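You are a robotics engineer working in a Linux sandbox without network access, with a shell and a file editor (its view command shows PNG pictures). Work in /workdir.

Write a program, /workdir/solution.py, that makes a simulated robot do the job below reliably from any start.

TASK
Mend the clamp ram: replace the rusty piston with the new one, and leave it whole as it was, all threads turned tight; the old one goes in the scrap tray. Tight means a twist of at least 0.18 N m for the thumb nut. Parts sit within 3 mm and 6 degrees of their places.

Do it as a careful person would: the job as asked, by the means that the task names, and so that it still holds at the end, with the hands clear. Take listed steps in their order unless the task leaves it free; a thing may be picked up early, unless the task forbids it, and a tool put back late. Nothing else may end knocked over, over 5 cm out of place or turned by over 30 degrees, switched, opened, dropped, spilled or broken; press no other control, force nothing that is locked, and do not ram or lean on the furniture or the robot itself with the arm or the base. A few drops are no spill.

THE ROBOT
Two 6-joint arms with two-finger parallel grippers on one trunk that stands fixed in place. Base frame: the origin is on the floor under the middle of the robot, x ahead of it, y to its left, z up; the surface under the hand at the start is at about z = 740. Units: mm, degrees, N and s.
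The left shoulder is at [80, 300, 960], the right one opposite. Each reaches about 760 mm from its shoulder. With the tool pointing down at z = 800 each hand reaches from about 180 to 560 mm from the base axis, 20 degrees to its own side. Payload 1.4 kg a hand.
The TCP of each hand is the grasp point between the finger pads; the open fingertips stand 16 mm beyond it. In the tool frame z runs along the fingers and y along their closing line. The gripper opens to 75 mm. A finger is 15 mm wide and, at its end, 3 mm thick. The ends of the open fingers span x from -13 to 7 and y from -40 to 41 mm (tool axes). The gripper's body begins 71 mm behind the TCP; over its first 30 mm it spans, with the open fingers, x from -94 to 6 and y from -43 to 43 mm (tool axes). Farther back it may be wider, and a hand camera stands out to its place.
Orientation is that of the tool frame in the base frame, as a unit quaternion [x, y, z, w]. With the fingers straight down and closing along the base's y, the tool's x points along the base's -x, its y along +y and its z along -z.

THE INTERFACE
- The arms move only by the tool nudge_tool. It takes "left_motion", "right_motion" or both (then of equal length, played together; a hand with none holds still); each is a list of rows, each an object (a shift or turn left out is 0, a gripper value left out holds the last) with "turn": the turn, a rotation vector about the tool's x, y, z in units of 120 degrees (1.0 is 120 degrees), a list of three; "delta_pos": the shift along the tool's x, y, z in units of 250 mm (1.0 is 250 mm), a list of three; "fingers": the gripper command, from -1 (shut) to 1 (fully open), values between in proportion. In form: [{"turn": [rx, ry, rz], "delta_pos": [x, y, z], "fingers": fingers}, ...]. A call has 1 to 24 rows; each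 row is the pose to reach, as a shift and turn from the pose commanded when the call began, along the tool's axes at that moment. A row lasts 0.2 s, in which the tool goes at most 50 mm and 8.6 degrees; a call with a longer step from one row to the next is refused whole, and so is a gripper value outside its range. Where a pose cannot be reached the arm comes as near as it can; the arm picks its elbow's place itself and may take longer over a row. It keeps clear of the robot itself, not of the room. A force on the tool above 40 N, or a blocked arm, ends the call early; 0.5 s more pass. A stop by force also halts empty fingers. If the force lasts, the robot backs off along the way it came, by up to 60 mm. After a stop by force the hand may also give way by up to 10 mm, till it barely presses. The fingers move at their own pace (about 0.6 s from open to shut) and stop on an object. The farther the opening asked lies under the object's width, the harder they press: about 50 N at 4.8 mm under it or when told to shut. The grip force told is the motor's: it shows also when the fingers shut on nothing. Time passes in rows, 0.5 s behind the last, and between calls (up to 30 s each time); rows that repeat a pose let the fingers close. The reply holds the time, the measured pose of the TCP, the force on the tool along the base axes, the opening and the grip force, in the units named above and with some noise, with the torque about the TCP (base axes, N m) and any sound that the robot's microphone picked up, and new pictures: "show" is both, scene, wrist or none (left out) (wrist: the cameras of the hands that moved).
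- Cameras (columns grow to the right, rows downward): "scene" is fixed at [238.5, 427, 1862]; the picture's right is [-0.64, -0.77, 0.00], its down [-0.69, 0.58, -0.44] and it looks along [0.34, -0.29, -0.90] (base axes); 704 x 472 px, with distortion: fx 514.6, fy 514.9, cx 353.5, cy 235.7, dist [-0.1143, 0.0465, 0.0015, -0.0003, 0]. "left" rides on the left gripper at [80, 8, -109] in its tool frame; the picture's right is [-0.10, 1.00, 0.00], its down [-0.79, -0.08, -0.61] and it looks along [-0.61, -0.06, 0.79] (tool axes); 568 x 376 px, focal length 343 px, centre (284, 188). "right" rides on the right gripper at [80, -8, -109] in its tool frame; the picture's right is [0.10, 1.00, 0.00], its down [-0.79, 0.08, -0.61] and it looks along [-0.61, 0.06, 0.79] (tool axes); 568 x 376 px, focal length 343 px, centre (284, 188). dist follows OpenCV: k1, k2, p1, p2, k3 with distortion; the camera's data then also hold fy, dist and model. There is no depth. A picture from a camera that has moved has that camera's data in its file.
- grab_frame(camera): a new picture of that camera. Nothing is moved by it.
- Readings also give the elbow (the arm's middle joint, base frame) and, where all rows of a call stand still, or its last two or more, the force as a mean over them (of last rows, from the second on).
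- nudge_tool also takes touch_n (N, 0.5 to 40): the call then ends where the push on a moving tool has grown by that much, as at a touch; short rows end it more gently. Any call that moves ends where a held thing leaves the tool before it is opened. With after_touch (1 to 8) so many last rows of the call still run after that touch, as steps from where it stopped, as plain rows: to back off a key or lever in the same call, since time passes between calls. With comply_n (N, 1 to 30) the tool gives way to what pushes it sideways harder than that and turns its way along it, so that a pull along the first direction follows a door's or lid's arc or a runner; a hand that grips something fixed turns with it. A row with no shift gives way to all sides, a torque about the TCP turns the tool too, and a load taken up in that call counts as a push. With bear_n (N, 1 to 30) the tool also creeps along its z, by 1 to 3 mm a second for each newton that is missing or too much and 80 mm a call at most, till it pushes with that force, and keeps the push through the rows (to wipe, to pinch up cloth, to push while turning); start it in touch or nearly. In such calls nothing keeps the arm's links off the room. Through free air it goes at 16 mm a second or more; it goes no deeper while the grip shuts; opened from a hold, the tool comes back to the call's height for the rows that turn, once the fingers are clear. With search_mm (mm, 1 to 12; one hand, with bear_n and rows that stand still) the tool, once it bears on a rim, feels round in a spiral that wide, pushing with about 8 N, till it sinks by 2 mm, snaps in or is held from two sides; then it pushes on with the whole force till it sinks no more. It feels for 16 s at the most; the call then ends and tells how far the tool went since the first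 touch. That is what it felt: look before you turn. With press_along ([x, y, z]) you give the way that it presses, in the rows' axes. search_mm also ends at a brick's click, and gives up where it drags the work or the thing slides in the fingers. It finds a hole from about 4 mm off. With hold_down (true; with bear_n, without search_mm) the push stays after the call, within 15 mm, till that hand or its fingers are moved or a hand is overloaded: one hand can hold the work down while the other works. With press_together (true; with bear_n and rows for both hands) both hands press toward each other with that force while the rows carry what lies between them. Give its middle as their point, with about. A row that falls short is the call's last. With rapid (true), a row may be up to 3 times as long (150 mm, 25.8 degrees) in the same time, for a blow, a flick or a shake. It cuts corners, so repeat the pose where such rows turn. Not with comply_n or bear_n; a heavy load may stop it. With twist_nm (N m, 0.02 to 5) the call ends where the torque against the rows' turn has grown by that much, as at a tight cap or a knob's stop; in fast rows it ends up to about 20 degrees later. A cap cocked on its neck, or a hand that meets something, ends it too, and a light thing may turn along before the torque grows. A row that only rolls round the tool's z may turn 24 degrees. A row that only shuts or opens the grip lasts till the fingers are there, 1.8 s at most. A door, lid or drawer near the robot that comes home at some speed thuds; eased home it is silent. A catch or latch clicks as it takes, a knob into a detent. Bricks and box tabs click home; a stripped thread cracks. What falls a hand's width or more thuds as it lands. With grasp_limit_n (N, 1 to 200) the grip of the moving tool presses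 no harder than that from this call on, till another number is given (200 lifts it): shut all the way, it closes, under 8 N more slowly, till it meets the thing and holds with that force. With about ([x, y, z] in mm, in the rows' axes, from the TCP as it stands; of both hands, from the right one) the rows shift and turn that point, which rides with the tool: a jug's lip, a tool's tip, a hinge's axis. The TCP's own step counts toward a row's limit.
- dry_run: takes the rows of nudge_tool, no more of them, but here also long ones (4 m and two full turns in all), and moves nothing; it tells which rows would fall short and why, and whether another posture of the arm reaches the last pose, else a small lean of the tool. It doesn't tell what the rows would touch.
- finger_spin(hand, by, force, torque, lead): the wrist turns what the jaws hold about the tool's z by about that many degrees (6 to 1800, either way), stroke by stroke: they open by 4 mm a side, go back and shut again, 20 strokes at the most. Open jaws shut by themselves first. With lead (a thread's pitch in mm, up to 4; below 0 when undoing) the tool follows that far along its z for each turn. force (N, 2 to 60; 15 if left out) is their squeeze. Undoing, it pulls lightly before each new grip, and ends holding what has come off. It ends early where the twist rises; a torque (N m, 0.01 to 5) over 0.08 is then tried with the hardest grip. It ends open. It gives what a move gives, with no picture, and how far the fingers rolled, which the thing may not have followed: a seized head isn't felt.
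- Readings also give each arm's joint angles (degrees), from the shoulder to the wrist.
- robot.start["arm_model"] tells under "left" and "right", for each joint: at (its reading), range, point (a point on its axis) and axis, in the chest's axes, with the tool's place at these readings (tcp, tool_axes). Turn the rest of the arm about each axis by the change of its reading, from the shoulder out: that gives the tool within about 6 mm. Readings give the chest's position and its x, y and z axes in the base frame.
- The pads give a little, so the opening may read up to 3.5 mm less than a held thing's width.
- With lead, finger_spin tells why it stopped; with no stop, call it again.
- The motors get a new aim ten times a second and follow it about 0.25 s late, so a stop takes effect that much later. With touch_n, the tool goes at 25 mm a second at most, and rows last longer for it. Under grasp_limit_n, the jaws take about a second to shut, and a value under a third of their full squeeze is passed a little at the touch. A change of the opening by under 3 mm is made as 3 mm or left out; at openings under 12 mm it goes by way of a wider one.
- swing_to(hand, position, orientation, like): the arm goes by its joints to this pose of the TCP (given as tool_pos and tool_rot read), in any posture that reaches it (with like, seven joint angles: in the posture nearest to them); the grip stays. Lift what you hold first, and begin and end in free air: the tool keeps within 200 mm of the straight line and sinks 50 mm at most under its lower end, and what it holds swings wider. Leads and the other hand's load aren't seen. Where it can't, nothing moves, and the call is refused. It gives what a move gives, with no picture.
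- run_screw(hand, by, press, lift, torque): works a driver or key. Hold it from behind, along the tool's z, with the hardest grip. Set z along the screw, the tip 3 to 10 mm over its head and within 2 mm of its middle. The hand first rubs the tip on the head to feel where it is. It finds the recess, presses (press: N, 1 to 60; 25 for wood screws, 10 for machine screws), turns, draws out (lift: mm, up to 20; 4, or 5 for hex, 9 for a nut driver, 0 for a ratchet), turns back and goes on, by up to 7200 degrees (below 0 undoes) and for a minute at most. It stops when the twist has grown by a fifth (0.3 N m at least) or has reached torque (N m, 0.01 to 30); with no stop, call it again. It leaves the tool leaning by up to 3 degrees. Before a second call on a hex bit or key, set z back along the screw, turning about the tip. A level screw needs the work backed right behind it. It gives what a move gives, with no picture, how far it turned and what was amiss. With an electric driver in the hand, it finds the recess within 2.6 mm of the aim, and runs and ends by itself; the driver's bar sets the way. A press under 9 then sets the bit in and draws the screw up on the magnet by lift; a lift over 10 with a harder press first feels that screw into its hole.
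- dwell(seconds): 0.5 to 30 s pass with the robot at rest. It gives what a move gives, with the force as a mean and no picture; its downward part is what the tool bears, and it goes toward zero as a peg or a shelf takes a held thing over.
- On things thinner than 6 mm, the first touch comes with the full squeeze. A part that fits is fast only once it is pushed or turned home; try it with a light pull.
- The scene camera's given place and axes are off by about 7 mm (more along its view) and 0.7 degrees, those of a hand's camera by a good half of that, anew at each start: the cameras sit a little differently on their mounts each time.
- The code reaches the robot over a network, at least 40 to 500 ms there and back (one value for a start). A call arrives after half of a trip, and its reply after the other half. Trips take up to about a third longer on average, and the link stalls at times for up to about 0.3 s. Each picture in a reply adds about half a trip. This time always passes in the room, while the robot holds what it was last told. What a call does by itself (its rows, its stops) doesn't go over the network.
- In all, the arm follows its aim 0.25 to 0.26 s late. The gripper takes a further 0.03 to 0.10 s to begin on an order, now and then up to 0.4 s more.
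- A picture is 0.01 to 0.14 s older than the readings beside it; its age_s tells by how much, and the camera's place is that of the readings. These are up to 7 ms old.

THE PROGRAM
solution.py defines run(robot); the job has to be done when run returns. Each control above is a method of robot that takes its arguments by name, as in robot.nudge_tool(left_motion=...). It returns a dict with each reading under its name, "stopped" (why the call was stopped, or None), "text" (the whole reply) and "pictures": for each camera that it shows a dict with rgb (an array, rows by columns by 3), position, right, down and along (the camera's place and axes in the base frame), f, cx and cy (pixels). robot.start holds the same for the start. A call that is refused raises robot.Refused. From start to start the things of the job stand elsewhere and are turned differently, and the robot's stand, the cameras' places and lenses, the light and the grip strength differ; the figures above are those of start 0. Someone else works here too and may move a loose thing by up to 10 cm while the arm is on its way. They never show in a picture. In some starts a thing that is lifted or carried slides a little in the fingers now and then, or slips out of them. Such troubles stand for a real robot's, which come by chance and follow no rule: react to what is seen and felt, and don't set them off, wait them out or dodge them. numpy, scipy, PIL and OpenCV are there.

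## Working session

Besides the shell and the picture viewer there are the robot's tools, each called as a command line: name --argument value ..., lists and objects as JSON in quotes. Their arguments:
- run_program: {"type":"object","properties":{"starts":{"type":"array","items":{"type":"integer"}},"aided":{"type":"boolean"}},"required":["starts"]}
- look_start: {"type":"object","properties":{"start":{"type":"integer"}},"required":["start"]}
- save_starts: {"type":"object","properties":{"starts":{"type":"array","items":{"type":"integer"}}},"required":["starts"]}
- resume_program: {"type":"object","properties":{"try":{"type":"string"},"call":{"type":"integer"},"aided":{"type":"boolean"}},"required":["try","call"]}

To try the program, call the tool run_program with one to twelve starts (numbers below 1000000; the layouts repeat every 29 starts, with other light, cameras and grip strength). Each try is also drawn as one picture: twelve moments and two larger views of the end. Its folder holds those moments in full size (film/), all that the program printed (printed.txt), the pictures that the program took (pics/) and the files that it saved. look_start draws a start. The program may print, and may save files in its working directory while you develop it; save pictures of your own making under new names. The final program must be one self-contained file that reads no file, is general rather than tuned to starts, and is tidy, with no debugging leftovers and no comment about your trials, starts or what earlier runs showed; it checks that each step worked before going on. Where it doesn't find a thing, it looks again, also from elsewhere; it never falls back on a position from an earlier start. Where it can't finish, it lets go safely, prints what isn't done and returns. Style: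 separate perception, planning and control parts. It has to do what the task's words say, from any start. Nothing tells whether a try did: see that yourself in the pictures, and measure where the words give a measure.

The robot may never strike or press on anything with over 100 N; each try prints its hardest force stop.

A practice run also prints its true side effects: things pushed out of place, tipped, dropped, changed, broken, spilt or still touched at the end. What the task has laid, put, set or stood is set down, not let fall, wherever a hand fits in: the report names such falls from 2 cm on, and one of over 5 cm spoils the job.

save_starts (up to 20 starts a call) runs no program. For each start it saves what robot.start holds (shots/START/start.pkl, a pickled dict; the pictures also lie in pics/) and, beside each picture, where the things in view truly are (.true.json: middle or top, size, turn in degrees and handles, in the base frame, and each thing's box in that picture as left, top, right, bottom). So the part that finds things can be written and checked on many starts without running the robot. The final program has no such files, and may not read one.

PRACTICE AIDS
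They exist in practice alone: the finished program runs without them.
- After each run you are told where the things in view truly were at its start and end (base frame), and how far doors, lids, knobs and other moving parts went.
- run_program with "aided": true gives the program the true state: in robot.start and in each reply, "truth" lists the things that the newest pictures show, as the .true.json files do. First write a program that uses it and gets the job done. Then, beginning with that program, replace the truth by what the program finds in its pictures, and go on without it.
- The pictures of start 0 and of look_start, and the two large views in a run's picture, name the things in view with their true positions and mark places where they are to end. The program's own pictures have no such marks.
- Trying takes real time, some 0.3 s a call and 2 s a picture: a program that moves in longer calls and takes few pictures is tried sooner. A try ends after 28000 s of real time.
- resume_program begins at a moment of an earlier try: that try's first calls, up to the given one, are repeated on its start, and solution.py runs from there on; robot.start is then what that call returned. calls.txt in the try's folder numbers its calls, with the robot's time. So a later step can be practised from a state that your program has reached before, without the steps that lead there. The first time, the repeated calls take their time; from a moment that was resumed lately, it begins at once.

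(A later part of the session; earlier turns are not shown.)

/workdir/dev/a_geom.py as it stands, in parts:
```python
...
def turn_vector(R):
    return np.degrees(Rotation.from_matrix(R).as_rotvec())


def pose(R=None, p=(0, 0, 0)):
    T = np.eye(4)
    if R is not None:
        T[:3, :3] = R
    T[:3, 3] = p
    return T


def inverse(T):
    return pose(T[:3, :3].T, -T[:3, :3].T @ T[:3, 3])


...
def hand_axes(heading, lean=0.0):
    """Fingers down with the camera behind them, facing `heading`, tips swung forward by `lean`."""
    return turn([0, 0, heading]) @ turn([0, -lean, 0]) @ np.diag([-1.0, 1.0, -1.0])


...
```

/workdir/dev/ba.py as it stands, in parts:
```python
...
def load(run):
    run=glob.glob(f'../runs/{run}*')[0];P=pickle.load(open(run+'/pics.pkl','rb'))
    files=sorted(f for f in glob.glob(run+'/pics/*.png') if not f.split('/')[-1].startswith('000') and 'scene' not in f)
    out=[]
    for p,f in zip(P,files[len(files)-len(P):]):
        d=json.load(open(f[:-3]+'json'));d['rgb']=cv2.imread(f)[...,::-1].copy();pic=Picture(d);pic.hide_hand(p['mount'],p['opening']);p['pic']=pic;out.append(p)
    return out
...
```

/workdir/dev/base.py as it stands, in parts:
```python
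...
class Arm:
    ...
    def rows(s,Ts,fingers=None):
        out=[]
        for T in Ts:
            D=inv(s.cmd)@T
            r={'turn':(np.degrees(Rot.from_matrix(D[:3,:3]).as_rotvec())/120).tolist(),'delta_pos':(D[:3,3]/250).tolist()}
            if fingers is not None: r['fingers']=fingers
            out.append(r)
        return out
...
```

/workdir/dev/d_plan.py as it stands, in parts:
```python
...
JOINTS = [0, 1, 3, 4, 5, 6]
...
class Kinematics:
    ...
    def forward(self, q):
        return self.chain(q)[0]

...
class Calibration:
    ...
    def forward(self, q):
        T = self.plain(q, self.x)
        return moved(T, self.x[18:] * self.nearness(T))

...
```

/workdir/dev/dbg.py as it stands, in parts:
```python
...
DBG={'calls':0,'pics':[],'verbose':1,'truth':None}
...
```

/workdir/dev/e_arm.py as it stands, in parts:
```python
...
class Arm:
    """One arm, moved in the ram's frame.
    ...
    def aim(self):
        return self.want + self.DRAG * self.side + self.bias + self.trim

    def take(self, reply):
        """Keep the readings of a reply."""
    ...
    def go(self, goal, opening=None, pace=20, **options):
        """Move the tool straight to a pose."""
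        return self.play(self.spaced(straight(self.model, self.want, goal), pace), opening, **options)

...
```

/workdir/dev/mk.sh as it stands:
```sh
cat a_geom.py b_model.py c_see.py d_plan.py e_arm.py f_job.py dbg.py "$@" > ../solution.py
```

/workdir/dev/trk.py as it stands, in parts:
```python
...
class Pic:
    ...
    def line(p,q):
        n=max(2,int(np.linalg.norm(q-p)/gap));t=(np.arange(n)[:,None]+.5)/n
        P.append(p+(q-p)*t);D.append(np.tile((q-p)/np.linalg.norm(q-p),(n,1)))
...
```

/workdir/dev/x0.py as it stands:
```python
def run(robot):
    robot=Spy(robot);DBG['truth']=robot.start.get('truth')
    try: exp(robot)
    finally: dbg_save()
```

```bash
cd /workdir/runs; grep -h -o "stopped in.*" */printed.txt | cut -c1-400 | sort | uniq -c | sort -rn | head; cd ../dev; cat e3.py | head -30; cat x2.py
```

```text
      6 stopped in row 7 (left hand): the force on the tool changed by as much as was asked; the c 
      4 stopped in row 6 (left hand): the force on the tool changed by as much as was asked; the c 
      4 stopped in row 5 (left hand): the force on the tool changed by as much as was asked; the c 
      3 stopped in row 4 (left hand): the force on the tool changed by as much as was asked; the c 
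      3 stopped in row 3 (left hand): the force on the tool changed by as much as was asked; the c 
      2 stopped in row 7 (right hand): the force on the tool changed by as much as was asked; the  
      2 stopped in row 4 (right hand): the force on the tool changed by as much as was asked; the  
      1 stopped in row 9 (left hand): the force on the tool changed by as much as was asked; the c 
      1 stopped in row 3 (right hand): the force on the tool changed by as much as was asked; the  
      1 stopped in row 2 (left hand): the force on the tool changed by as much as was asked; the c 
def run(robot):
    L=Arm(robot,'left');R=Arm(robot,'right')
    LOG.append(('start',None,robot.start))
    def shot(A,tag):
        r=robot.grab_frame(camera=A.h);r.update({k:v for k,v in A.last.items() if k not in r});r['cmd']=A.cmd.copy();LOG.append((tag,A.h,r))
    R.go(pose(tool_rot(30,20),[350,-200,980]))
    Rm=tool_rot(90,53)
    R.go(pose(Rm,[330,10,1000]),hold=2);R.rep()
    L.go(pose(tool_rot(0,0),[330,300,1000]))
    for yaw,w in ((0,25),(-90,25),(-45,25),(45,25)):
        L.go(pose(tool_rot(yaw,0),[320,130,975]),fingers=w/37.5-1,hold=3);L.rep()
        R.last=L.last;shot(R,'side')
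    R.go(pose(tool_rot(30,20),[350,-200,980]))
    R.go(pose(tool_rot(0,-10),[400,-390,900]))
    for w in (75,50,30,12,0,75):
        R.go(R.cmd,fingers=w/37.5-1,hold=3);shot(R,'finger')
    save()
def run(robot):
    robot=Spy(robot);DBG['verbose']=0
    L=Arm(robot,'left',np.eye(4))
    L.go(shifted(L.tool,[0,0,90]))
    def show(G):
        print(L.reply['time'],L.tool[:3,3]-G[:3,3],L.force,L.torque,np.array(L.reply['left_joint angles'])[JOINTS]-L.aim)
    for p,mode in(((440,200,960),'dwell'),((440,200,930),'rows'),((430,210,930),'long')):
        G=pose(hand_axes(-20),p);L.go(G);print(mode);show(G)
        for k in range(10):
            if mode=='dwell': L.take(robot.dwell(seconds=0.5))
            elif mode=='rows': L.play([L.aim])
            else: L.play([L.aim]*10)
            show(G)
    print(L.reply['text'])
```

```bash
cd /workdir/dev; cat > x3.py <<'EOF'
def exp(robot):
    DBG['verbose']=0
    A=Arm(robot,'left');K=A.kinematics;REC=[]
    A.DRAG=np.zeros(6)
    A.go(pose(hand_axes(-45,16),(400,130,230)),free=False)
    st={'aim':A.aim.copy()}
    def cmd(qs,tag,**o):
        s=inverse(K.forward(st['aim']));rows=[]
        for q in qs:
            d=s@K.forward(q);rows.append({"turn":(turn_vector(d[:3,:3])/120).tolist(),"delta_pos":(d[:3,3]/250).tolist()})
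        A.take(robot.nudge_tool(left_motion=rows,**o));st['aim']=np.array(qs[-1])
        REC.append((tag,st['aim'].copy(),A.q.copy(),np.array(A.reply['left_joint angles'])[JOINTS],A.force,A.reply['time']))
    c=st['aim'].copy()
    for k in list(range(0,12))+list(range(12,-12,-1))+list(range(-12,6)): cmd([c+0.1*k],'stair')
    rng=np.random.default_rng(0)
    D=np.array([0.2,0.5,0.3,0.25,0.25,0.15])
    for mode in('d24','d12','d24s'):
      for t in range(7):
        c2=c+rng.normal(0,0.4,6)
        if mode=='d24': rows=[c2+D*(2.2-2.0*(i//2)/10)*(-1)**(i//2) for i in range(22)]+[c2]*2
        if mode=='d12': rows=[c2+D*(3-2.5*i/10)*(-1)**i for i in range(11)]+[c2]
        if mode=='d24s': rows=[c2+D*(3-2.8*i/22)*(-1)**i for i in range(23)]+[c2]
        cmd(rows,mode)
    for t in range(4):
        A.take(robot.dwell(seconds=1.5));REC.append(('dwell',st['aim'].copy(),A.q.copy(),0,A.force,0))
    cmd([st['aim']+np.array([0,1,0,0,0,0])*k for k in range(1,12)],'touch',touch_n=0.5);print(A.reply['text'])
    for t in range(3): cmd([st['aim']],'after')
    pickle.dump(REC,open('rec.pkl','wb'))
EOF
sh mk.sh x0.py x3.py
```

```text
(no output)
```

run_program --starts '[12,3]'

```text
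start 12: the program ran to its end; ended at 157 s after 84 calls; force stops 0; side effects: none; picture: runs/015_start12/film.png
truly, at the start (base frame, mm): new piston middle [537.0, 231.0, 816.0], turned 134.0 degrees; ram head middle [385.0, 110.0, 852.0], turned -90.0 degrees; rubber pad middle [385.0, 110.0, 908.0], turned -90.0 degrees; thumb nut middle [385.0, 155.0, 871.0], turned -90.0 degrees; thumb nut middle [385.0, 65.0, 871.0], turned -90.0 degrees; ram scrap top [435.0, -190.0, 756.0], turned -90.0 degrees; scrap tray middle [435.0, -190.0, 767.0], turned -90.0 degrees; ram barrel middle [385.0, 110.0, 815.0], turned -90.0 degrees; ram kit board middle [455.0, 110.0, 752.0], turned -90.0 degrees; ram leaflet middle [746.0, 418.0, 873.0], turned -93.0 degrees
truly, at the end (base frame, mm): new piston middle [537.0, 231.0, 816.0], turned 134.0 degrees; ram head middle [385.0, 110.0, 852.0], turned -90.0 degrees; rubber pad middle [385.0, 110.0, 908.0], turned -90.0 degrees; thumb nut middle [385.0, 155.0, 871.0], turned -90.0 degrees; thumb nut middle [385.0, 65.0, 871.0], turned -90.0 degrees; ram scrap top [435.0, -190.0, 756.0], turned -90.0 degrees; scrap tray middle [435.0, -190.0, 767.0], turned -90.0 degrees; ram barrel middle [385.0, 110.0, 815.0], turned -90.0 degrees; ram kit board middle [455.0, 110.0, 752.0], turned -90.0 degrees
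time: 154.2
left_tool_pos: [400.1, 127.7, 978.5]
left_tool_rot: [0.383, 0.914, -0.053, 0.123]
left_contact_force: [-3.1, 1.4, -2.1]
left_torque: [-0.01, -0.02, 0.02]
left_grip_width: 75.0
left_grip_force: 0.1
left_joint angles: [26.7, 19.8, 0.0, 80.8, 64.8, 84.9, -18.2]
left_elbow: [158.1, 250.9, 1208.0]
right_tool_pos: [398.0, -302.1, 884.8]
right_tool_rot: [-0.001, 1.0, -0.004, 0.002]
right_contact_force: [0.3, 0.0, -0.3]
right_torque: [-0.03, 0.02, 0.0]
right_grip_width: 75.0
right_grip_force: 0.0
right_joint angles: [-0.1, 26.8, 0.0, 93.2, 59.8, 90.4, -0.2]
right_elbow: [199.0, -300.0, 1195.9]
left joints allow a turn about the tool's z of: [100.0, -140.0]
chest position: [-0.1, 0.0, 960.1]
chest axes: [[1.0, 0.0, 0.0], [0.0, 1.0, 0.0], [0.0, 0.0, 1.0]]
stopped in row 2 (left hand): the force on the tool changed by as much as was asked; the commanded pose now lies on the row's line, as far along as the tool got

start 3: the program ran to its end; ended at 156 s after 84 calls; force stops 0; side effects: none; picture: runs/015_start3/film.png
truly, at the start (base frame, mm): new piston middle [464.0, 341.0, 816.0], turned 48.0 degrees; ram head middle [435.0, 110.0, 852.0], turned -90.0 degrees; rubber pad middle [435.0, 110.0, 908.0], turned -90.0 degrees; thumb nut middle [435.0, 155.0, 871.0], turned -90.0 degrees; thumb nut middle [435.0, 65.0, 871.0], turned -90.0 degrees; rusty piston middle [435.0, 110.0, 846.0], turned -90.0 degrees; ram scrap top [485.0, -190.0, 756.0], turned -90.0 degrees; scrap tray middle [485.0, -190.0, 767.0], turned -90.0 degrees; ram barrel middle [435.0, 110.0, 815.0], turned -90.0 degrees; ram kit board middle [505.0, 110.0, 752.0], turned -90.0 degrees; ram leaflet middle [793.0, 430.0, 873.0], turned -88.0 degrees
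truly, at the end (base frame, mm): new piston middle [464.0, 341.0, 816.0], turned 48.0 degrees; ram head middle [435.0, 110.0, 852.0], turned -90.0 degrees; rubber pad middle [435.0, 110.0, 908.0], turned -90.0 degrees; thumb nut middle [435.0, 155.0, 871.0], turned -90.0 degrees; thumb nut middle [435.0, 65.0, 871.0], turned -90.0 degrees; rusty piston middle [435.0, 110.0, 846.0], turned -90.0 degrees; ram scrap top [485.0, -190.0, 756.0], turned -90.0 degrees; scrap tray middle [485.0, -190.0, 767.0], turned -90.0 degrees; ram barrel middle [435.0, 110.0, 815.0], turned -90.0 degrees; ram kit board middle [505.0, 110.0, 752.0], turned -90.0 degrees
time: 153.1
left_tool_pos: [399.8, 127.3, 977.7]
left_tool_rot: [0.384, 0.913, -0.054, 0.126]
left_contact_force: [-0.8, 0.2, -1.6]
left_torque: [0.01, -0.02, 0.01]
left_grip_width: 75.0
left_grip_force: 0.0
left_joint angles: [26.7, 19.4, 0.0, 81.6, 64.1, 84.9, -18.2]
left_elbow: [156.1, 251.9, 1209.0]
right_tool_pos: [394.2, -299.9, 884.1]
right_tool_rot: [-0.003, 1.0, -0.003, -0.006]
right_contact_force: [-0.2, 0.3, -0.7]
right_torque: [0.0, 0.03, -0.02]
right_grip_width: 75.0
right_grip_force: 0.0
right_joint angles: [0.2, 26.9, 0.0, 93.4, 60.4, 90.4, -0.2]
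right_elbow: [199.0, -299.0, 1195.9]
left joints allow a turn about the tool's z of: [100.0, -140.0]
chest position: [-0.1, -0.0, 960.0]
chest axes: [[1.0, 0.0, 0.0], [0.0, 1.0, 0.0], [0.0, 0.0, 1.0]]
stopped in row 1 (left hand): the force on the tool changed by as much as was asked; the commanded pose now lies on the row's line, as far along as the tool got
```

```bash
cd /workdir/runs; cat > /tmp/p.py <<'EOF'
import pickle,numpy as np,cv2
np.set_printoptions(suppress=True,linewidth=220,precision=2)
img=np.full((760,1200,3),255,np.uint8)
for r,s in enumerate(('12','3')):
    R=pickle.load(open(f'015_start{s}/rec.pkl','rb'));c=R[0][1]
    S=[x for x in R if x[0]=='stair']
    for j in range(6):
        for a,b in zip(S,S[1:]):
            f=lambda x:(int(200+400*(j%3)+(x[1][j]-c[j])*130),int(190+380*(j//3)-(x[2][j]-c[j])*110))
            cv2.line(img,f(a),f(b),[(255,0,0),(0,0,255)][r]);cv2.circle(img,f(b),2,[(255,0,0),(0,0,255)][r])
        cv2.line(img,(200+400*(j%3)-156,190+380*(j//3)+132),(200+400*(j%3)+156,190+380*(j//3)-132),(150,150,150))
    for m in('d24','d12','d24s'):
        E=np.array([x[2]-x[1] for x in R if x[0]==m]);print(s,m,'mean',E.mean(0),'sd',E.std(0))
    for x in R[-9:]: print(x[0],x[2]-c,x[1]-c)
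cv2.imwrite('/tmp/a.png',img)
EOF
python3 /tmp/p.py
```

```text
12 d24 mean [ 0.04  0.36 -0.15  0.22 -0.01  0.05] sd [0.09 0.16 0.32 0.26 0.11 0.11]
12 d12 mean [-0.03  0.22 -0.24  0.25 -0.07  0.01] sd [0.06 0.13 0.23 0.22 0.05 0.06]
12 d24s mean [-0.04  0.15 -0.2   0.26 -0.04 -0.01] sd [0.06 0.19 0.33 0.27 0.04 0.12]
d24s [ 0.28  0.17  0.17 -0.52 -0.07 -0.22] [ 0.32  0.34  0.03 -0.57 -0.05 -0.31]
dwell [ 0.28  0.17  0.17 -0.52 -0.07 -0.22] [ 0.32  0.34  0.03 -0.57 -0.05 -0.31]
dwell [ 0.28  0.17  0.17 -0.52 -0.07 -0.22] [ 0.32  0.34  0.03 -0.57 -0.05 -0.31]
dwell [ 0.28  0.17  0.17 -0.52 -0.07 -0.22] [ 0.32  0.34  0.03 -0.57 -0.05 -0.31]
dwell [ 0.29  0.18  0.16 -0.51 -0.06 -0.21] [ 0.32  0.34  0.03 -0.57 -0.05 -0.31]
touch [ 0.32  0.85 -0.4   0.19  0.   -0.18] [ 0.32 11.34  0.03 -0.57 -0.05 -0.31]
after [ 0.31  0.87 -0.8   0.45 -0.12 -0.32] [ 0.32 11.34  0.03 -0.57 -0.05 -0.31]
after [ 0.31  0.87 -0.83  0.48 -0.12 -0.32] [ 0.32 11.34  0.03 -0.57 -0.05 -0.31]
after [ 0.31  0.87 -0.83  0.48 -0.12 -0.32] [ 0.32 11.34  0.03 -0.57 -0.05 -0.31]
3 d24 mean [-0.03  0.12 -0.09  0.16  0.   -0.04] sd [0.07 0.12 0.15 0.11 0.06 0.18]
3 d12 mean [ 0.01 -0.13  0.23  0.03 -0.    0.05] sd [0.14 0.14 0.19 0.09 0.08 0.09]
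3 d24s mean [ 0.04  0.12  0.12  0.04 -0.03  0.05] sd [0.07 0.07 0.13 0.19 0.11 0.1 ]
d24s [ 0.26  0.43  0.   -0.38 -0.21 -0.34] [ 0.32  0.34  0.03 -0.57 -0.05 -0.31]
dwell [ 0.25  0.42  0.02 -0.38 -0.22 -0.35] [ 0.32  0.34  0.03 -0.57 -0.05 -0.31]
dwell [ 0.25  0.4   0.05 -0.39 -0.22 -0.34] [ 0.32  0.34  0.03 -0.57 -0.05 -0.31]
dwell [ 0.29  0.52 -0.09 -0.26 -0.09 -0.22] [ 0.32  0.34  0.03 -0.57 -0.05 -0.31]
dwell [ 0.29  0.52 -0.09 -0.26 -0.09 -0.22] [ 0.32  0.34  0.03 -0.57 -0.05 -0.31]
touch [ 0.36  0.46  0.34 -0.51 -0.09 -0.26] [ 0.32 11.34  0.03 -0.57 -0.05 -0.31]
after [ 0.36  0.46  0.34 -0.51 -0.09 -0.26] [ 0.32 11.34  0.03 -0.57 -0.05 -0.31]
after [ 0.36  0.46  0.32 -0.49 -0.09 -0.26] [ 0.32 11.34  0.03 -0.57 -0.05 -0.31]
after [ 0.36  0.46  0.32 -0.49 -0.09 -0.26] [ 0.32 11.34  0.03 -0.57 -0.05 -0.31]
```

View /tmp/a.png

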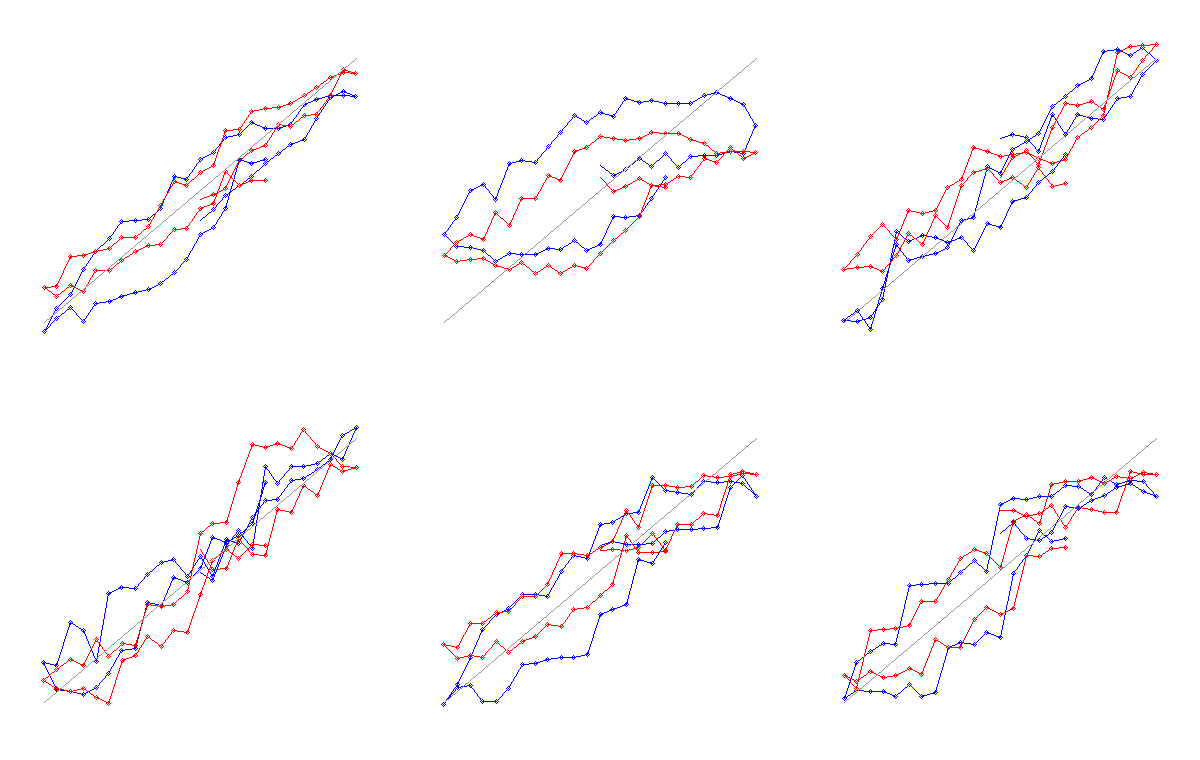

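```bash
cd /workdir/runs; sed -i 's/(x\[2\]\[j\]-c\[j\])\*110/(x[3][j]-c[j]-(R[0][3][j]-R[0][2][j]))*110/' /tmp/p.py; cat >> /tmp/p.py <<'EOF'
for s in('12','3'):
    R=pickle.load(open(f'015_start{s}/rec.pkl','rb'))
    E=np.array([x[3]-x[2] for x in R if x[0]!='dwell']);print('read-ik',E.mean(0),E.std(0))
    for m in('d24','d12','d24s'):
        E=np.array([x[3]-x[1] for x in R if x[0]==m]);print(s,m,'mean',E.mean(0),'sd',E.std(0))
    print(np.array([x[3] for x in R[-3:]]))
EOF
python3 /tmp/p.py | tail -14
```

```text
read-ik [ 0.01 -0.01 -0.02  0.03  0.   -0.  ] [0.04 0.06 0.08 0.07 0.05 0.06]
12 d24 mean [ 0.03  0.32 -0.13  0.21 -0.04  0.02] sd [0.06 0.15 0.29 0.23 0.06 0.14]
12 d12 mean [-0.02  0.18 -0.2   0.24 -0.05  0.01] sd [0.04 0.12 0.21 0.21 0.08 0.09]
12 d24s mean [-0.04  0.14 -0.23  0.29 -0.04 -0.05] sd [0.06 0.17 0.32 0.23 0.03 0.11]
[[ 26.7  19.8  80.4  65.1  84.9 -18.2]
 [ 26.7  19.8  80.4  65.1  84.9 -18.2]
 [ 26.7  19.8  80.4  65.1  84.9 -18.2]]
read-ik [-0.   -0.03  0.03 -0.01  0.   -0.01] [0.04 0.06 0.07 0.07 0.05 0.05]
3 d24 mean [-0.02  0.08 -0.07  0.15 -0.01 -0.03] sd [0.04 0.15 0.13 0.09 0.04 0.15]
3 d12 mean [ 0.02 -0.15  0.23  0.06  0.01  0.03] sd [0.13 0.14 0.16 0.12 0.06 0.08]
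3 d24s mean [ 0.06  0.11  0.15  0.01 -0.01  0.05] sd [0.07 0.07 0.13 0.13 0.13 0.09]
[[ 26.7  19.3  81.6  64.1  84.9 -18.2]
 [ 26.7  19.3  81.6  64.1  84.9 -18.2]
 [ 26.7  19.3  81.6  64.1  84.9 -18.2]]
```

View /tmp/a.png

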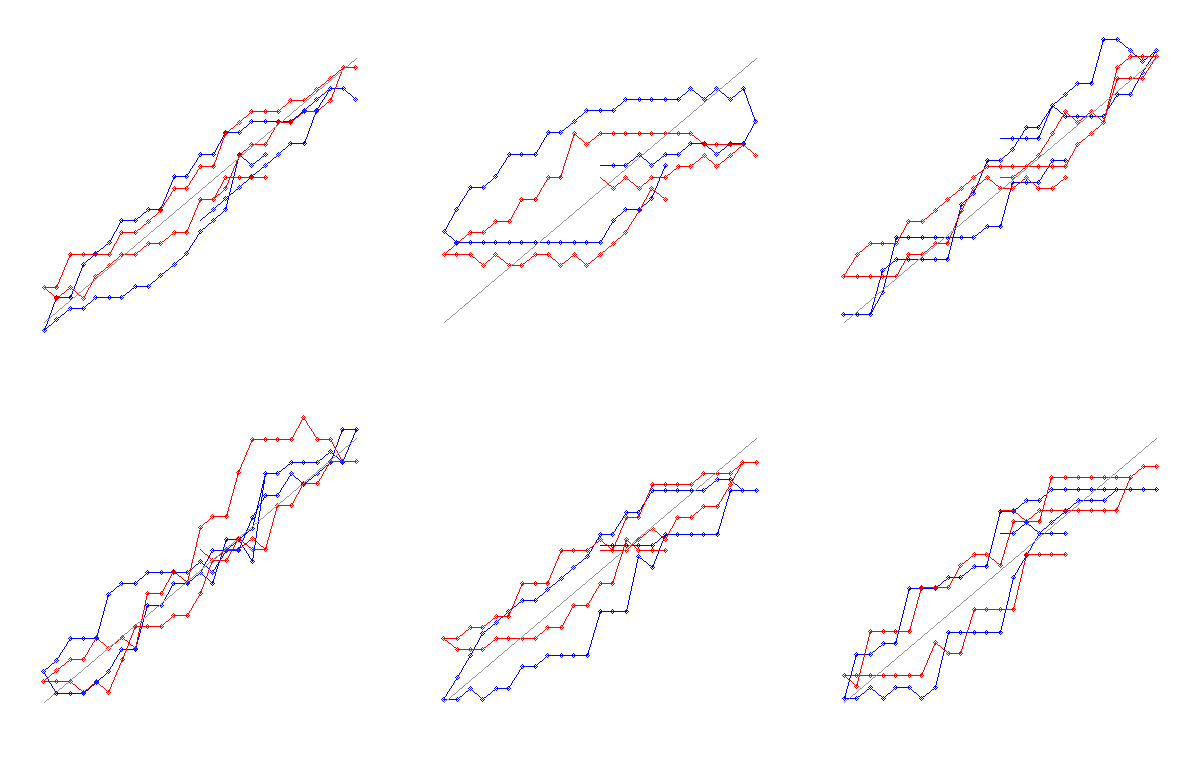

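```bash
cd /workdir/runs; awk '/CHECKPOINT pad/{f=1} f' 014_start7/printed.txt | cut -c1-170 | head -42; python3 -c "
import json,glob
f=sorted(glob.glob('014_start7/pics/*left*.json'))[5];print(open(f).read()[:600])"; tail -22 014_start0/printed.txt | cut -c1-330 | head -12
```

```text
CHECKPOINT pad call 33
[34] 56.3 l nudge 19  36.4 p [ 19.1  37.7 166.2] F [0.2 0.3 1.5] Tz 0.06 w 36.5 0.0  
[35]   fit ram 0.66 406 [0.17 0.14 0.19 0.06 0.06 0.08]
   sight left [ 1.04 -0.08 -0.36 -0.03  0.04  0.16]
[36] 58.9 l nudge 7   p [ 10.7  43.2 147.4] F [-4.2  1.7  3.9] Tz -0.02 w 36.4 0.1  
[37]   fit ram 0.69 431 [0.15 0.13 0.16 0.05 0.06 0.07]
   sight left [ 1.21 -1.13  0.49 -0.15 -0.27 -0.12]
[38] 60.2 l nudge 1   p [ 11.6  42.5 147.8] F [ 5.8 -2.9  7.3] Tz 0.01 w 36.4 0.0  
[39] 61.0 l nudge 1   p [ 11.1  42.7 147.2] F [-1.6 -0.4  5.2] Tz -0.01 w 36.3 0.0  
[40] 61.7 l nudge 1   p [ 11.1  42.7 147.2] F [-1.4  0.8  5.1] Tz -0.05 w 36.3 0.1  
[41] 62.5 l nudge 1   p [ 11.1  42.7 147.2] F [-2.  -0.5  5.6] Tz -0.07 w 36.4 0.1  
[42] 63.3 l nudge 1   p [ 11.1  42.7 147.2] F [-1.6  0.4  5. ] Tz -0.04 w 36.4 0.1  
[43] 64.1 l nudge 1   p [ 11.1  42.7 147.2] F [-1.2  0.9  6.1] Tz -0.1 w 36.4 0.0  
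[44] 64.8 l nudge 1   p [ 11.   42.9 147.3] F [-2.7  1.9  4.5] Tz -0.07 w 36.4 0.0  
[45] 65.6 l nudge 1   p [ 11.   42.8 147.3] F [-4.4  2.1  4. ] Tz -0.12 w 36.4 0.1  
[46] 66.4 l nudge 1   p [ 11.1  42.7 147.3] F [-3.9  2.1  3.5] Tz -0.07 w 36.4 0.1  
[47] 67.2 l nudge 1   p [ 10.8  42.6 147.3] F [-4.3  2.   3.6] Tz -0.01 w 36.4 0.1  
[48] 70.6 l nudge 14 {'rapid': True} 0 p [  2.7  50.4 146.6] F [-3.9  4.2  3.3] Tz -0.03 w 0.0 35.5  
[49] 74.2 l nudge 13 {'rapid': True} 36.4 p [ -3.1  58.7 147.1] F [-9.6  4.6  3. ] Tz 0.08 w 35.8 0.0  
[50] 77.5 l nudge 14 {'rapid': True} 0 p [  5.6  49.  146.5] F [-4.2  5.6  4. ] Tz -0.03 w 0.0 38.8  
[51] 81.2 l nudge 13 {'rapid': True} 36.4 p [  5.4  45.6 131.2] F [-10.3   5.8  -1.9] Tz 0.03 w 36.0 0.0  
[52] 84.6 l nudge 14 {'rapid': True} 0 p [ -2.2  40.9 131.6] F [-5.1  4.7 -0.6] Tz -0.03 w 23.8 49.8  
[53] 88.0 l nudge 13 {'rapid': True} 36.4 p [  5.   46.1 132.3] F [-10.3   6.3  -2.3] Tz 0.04 w 36.8 0.0  
[54] 91.4 l nudge 14 {'rapid': True} 0 p [ -1.5  42.5 132.5] F [-11.8   7.8   0. ] Tz -0.08 w 23.8 49.9  
[55] 94.8 l nudge 13 {'rapid': True} 36.4 p [  6.2  46.5 133.3] F [-7.6  2.8 -1.3] Tz 0.05 w 36.8 0.0  
[56] 98.3 l nudge 14 {'rapid': True} 0 p [ -2.1  40.8 133.6] F [-11.    6.7   0.5] Tz -0.08 w 23.8 50.2  
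[57] 101.7 l nudge 13 {'rapid': True} 36.4 p [  5.2  46.5 133.6] F [-9.6  5.1 -2.2] Tz -0.02 w 36.8 0.0  
[58] 105.0 l nudge 14 {'rapid': True} 0 p [ -2.   40.9 133.8] F [-3.7  2.5  1.7] Tz -0.02 w 23.8 50.4  
[59] 108.5 l nudge 13 {'rapid': True} 36.4 p [  6.   45.2 134.4] F [ 4.  -1.7  0.6] Tz 0.03 w 36.8 0.1  
[60] 111.9 l nudge 14 {'rapid': True} 0 p [ -1.8  41.2 134.5] F [-6.5  4.8 -0.5] Tz -0.1 w 23.8 49.4  
[61] 115.3 l nudge 13 {'rapid': True} 36.4 p [  5.4  46.7 134.1] F [-9.3  4.2 -1.5] Tz 0.08 w 36.8 0.2  
[62] 118.7 l nudge 14 {'rapid': True} 0 p [ -2.1  40.8 134.9] F [-4.9  4.  -0.3] Tz -0.02 w 23.8 49.9  
[63] 122.0 l nudge 13 {'rapid': True} 36.4 p [  5.7  45.4 134.9] F [ 2.2 -1.5  1. ] Tz 0.07 w 36.8 0.0  
[64] 125.4 l nudge 14 {'rapid': True} 0 p [ -1.8  41.2 135.1] F [-5.   3.9  0.1] Tz 0.01 w 23.8 50.1  
[65] 128.8 l nudge 13 {'rapid': True} 36.4 p [  5.1  46.4 135.1] F [-9.3  4.3 -1.5] Tz 0.04 w 36.8 0.1  
[66] 132.2 l nudge 14 {'rapid': True} 0 p [ -2.   40.9 135.9] F [-1.4  2.1  0.5] Tz -0.0 w 23.8 49.7  
[67] 135.6 l nudge 13 {'rapid': True} 36.4 p [  5.   46.5 135.3] F [-2.6  1.3 -0.6] Tz 0.06 w 36.8 0.0  
[68] 139.0 l nudge 14 {'rapid': True} 0 p [ -2.4  40.6 135.9] F [-4.9  4.   0. ] Tz -0.04 w 23.8 49.8  
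[69] 142.4 l nudge 13 {'rapid': True} 36.4 p [  6.5  45.7 136.1] F [ 6.  -3.5  2.2] Tz 0.06 w 36.8 0.0  
[70] 145.9 l nudge 14 {'rapid': True} 0 p [ -1.8  40.7 136.7] F [ 1.3 -1.7  1.2] Tz -0.02 w 23.8 49.8  
[71] 149.2 l nudge 13 {'rapid': True} 36.4 p [  6.   46.5 137. ] F [-5.8  3.1 -1.9] Tz 0.06 w 36.8 0.0  
[72] 151.0 l nudge 6   p [ 25.1  35.4 165.8] F [ 2.5 -1.6  1.6] Tz -0.01 w 36.8 0.1  
{"position": [352.3, 81.3, 1039.9], "right": [0.6075, 0.7932, 0.0439], "down": [0.4916, -0.4187, 0.7636], "along": [0.624, -0.4423, -0.6443], "f": 342.7, "cx": 284.0, "cy": 188.0, "age_s": 0.027}
Traceback (most recent call last):
  File "solution.py", line 1236, in run
    try: exp(robot)
         ~~~^^^^^^^
  File "solution.py", line 1249, in exp
    J.fit_in(S.new);dbg_checkpoint('new',J)
    ~~~~~~~~^^^^^^^
  File "solution.py", line 1128, in fit_in
```

```bash
cd /workdir/runs; grep -n -B14 Traceback 014_start0/printed.txt | cut -c1-420; tail -3 014_start0/printed.txt; python3 -c "
import pickle,numpy as np
np.set_printoptions(suppress=True,linewidth=220,precision=2)
L=pickle.load(open('014_start0/log.pkl','rb'))
for l in L[-6:]: print(l[0],l[1][0],l[2],l[4])
"; cat ../dev/t3.py
```

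```text
274-[178] 397.2 r nudge 2  33.4 p [  41.6 -293.1  115.1] F [ 1.  -0.3 -0.4] Tz -0.0 w 33.3 0.0  
275-[179] 399.5 r nudge 8   p [  39.3 -293.3  167.1] F [-0.6 -0.1 -3.4] Tz 0.04 w 33.3 0.2  
276-[180]   fit ram 0.0 0 [4. 4. 4. 1. 1. 1.]
277-[180]   fit rusty piston 0.89 99 [1.77 0.61 0.62 0.26 0.63 1.  ]
278-      true rusty piston [  45. -290.   68.] -120.0 0 mine [  51.  -291.4   69.7] -75.25 0.0
279-CHECKPOINT scrap call 180
280-[181] 404.7 r nudge 12   p [-188.6 -483.   267.8] F [ 1.8  0.6 -1. ] Tz 0.01 w 33.3 0.1  
281-PICK new piston left -45.0 32.0
282-[182] 408.6 l nudge 11   p [  4.1  57.2 175.4] F [-5.1  1.3 -2.3] Tz -0.02 w 72.0 0.1  
283-[183]   fit ram 0.69 266 [0.41 0.23 0.36 0.09 0.11 0.15]
284-   sight left [-1.24 -0.31  0.78  0.2   0.18 -0.37]
285-[183]   fit new piston 0.88 269 [0.66 0.27 0.74 0.17 0.38 1.  ]
286-      true new piston [128.  17.  64.] 170.0 0 mine [131.2  16.6  62.6] 0.0 0.0
287-[184] 411.9 l nudge 12  33.4 p [122.4  19.1 167.2] F [-7.3  0.9 -1.5] Tz 0.03 w 33.8 0.0  {'left hand out of reach, approached as far as the arm can': "row 10 (row 10: the arm can't take that pose from this posture; short by 7.0 mm and 2.0 degrees)"}
288:Traceback (most recent call last):
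  File "solution.py", line 942, in travel
    raise Setback(f"the {arm.hand} arm was stopped on its way: {stop}")
<run_path>.Setback: the left arm was stopped on its way: left hand out of reach, approached as far as the arm can
177 r [ 14.31  29.19 104.25  10.    90.63   0.49] [ 14.09  28.37 103.04  11.    90.43   0.36]
178 r [ 14.09  28.37 103.04  11.    90.43   0.36] [ 14.19  28.43 103.02  10.95  90.52   0.54]
179 r [14.12 23.92 95.91 22.58 90.48  0.49] [14.19 24.01 96.56 22.36 90.58  0.55]
181 r [-15.85  -3.12 100.08  75.56  91.44   0.12] [-14.93  -3.17  99.06  76.42  92.29   0.82]
182 l [17.42 31.71 76.52 52.49 89.12  0.18] [16.69 32.19 75.63 52.94 88.15 -0.03]
184 l [ 14.33  63.83  26.39  62.24  73.5  -26.34] [ 14.28  65.68  20.22  67.01  73.91 -24.44]
exec(open('a_geom.py').read()+open('b_model.py').read()+open('c_see.py').read()+open('d_plan.py').read())
import pickle,json,glob,time,sys
np.set_printoptions(suppress=True,precision=0,linewidth=200)
def hl(T): return f"h{heading_of(T[:,1:])-90:.0f} l{180-tilt_of(T):.0f}"
for s in map(int,sys.argv[1:]):
    st=pickle.load(open(f'../shots/{s}/start.pkl','rb'))
    T={t['name']:np.array(t.get('centre',t.get('top'))) for f in glob.glob(f'../shots/{s}/pics/*.true.json') for t in json.load(open(f))['things']}
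    c=T['ram barrel']*[1,1,0]+752*UP
    M={h:Calibration(Kinematics(st,h),pose(p=-c)) for h in('left','right')}
    S=Scene();S.tray.pose=pose(turn([0,0,90]),(50,-300,0));S.new.pose=pose(p=(T.get('new piston',c+[100,200,0])-c)*[1,1,0])
    print('start',s,c,'new',S.new.pose[:2,3])
    for p in (S.pad,*S.nuts,S.head):
        t=time.time()
        if p in S.nuts:
            h,run=best_strokes(M,S,p);print('   strokes',h,hl(run[0]),hl(run[-1]),len(run)*10-10,round(time.time()-t,1),end='');t=time.time()
        g=best_grasp(M,S,p,None,0)
        if not g: print('  NONE',p.name);p.seated=False;p.pose=None;continue
        P=next(parking_places(M[g[0]],S,p,g[1]));p.pose=P@g[1];p.seated=False
        print('  ',p.name,g[0],hl(g[2]),'park',p.pose[:2,3],hl(P),round(time.time()-t,1))
    t=time.time();g=best_grasp(M,S,S.old,pose(p=(50,-300,4)),40);print('   old',g and (g[0],hl(g[2])),round(time.time()-t,1),end='');S.old.seated=False;S.old.pose=None
    t=time.time();g=best_grasp(M,S,S.new,S.new.seat,S.new.guided);print('   new',g and (g[0],hl(g[2])),round(time.time()-t,1))
```

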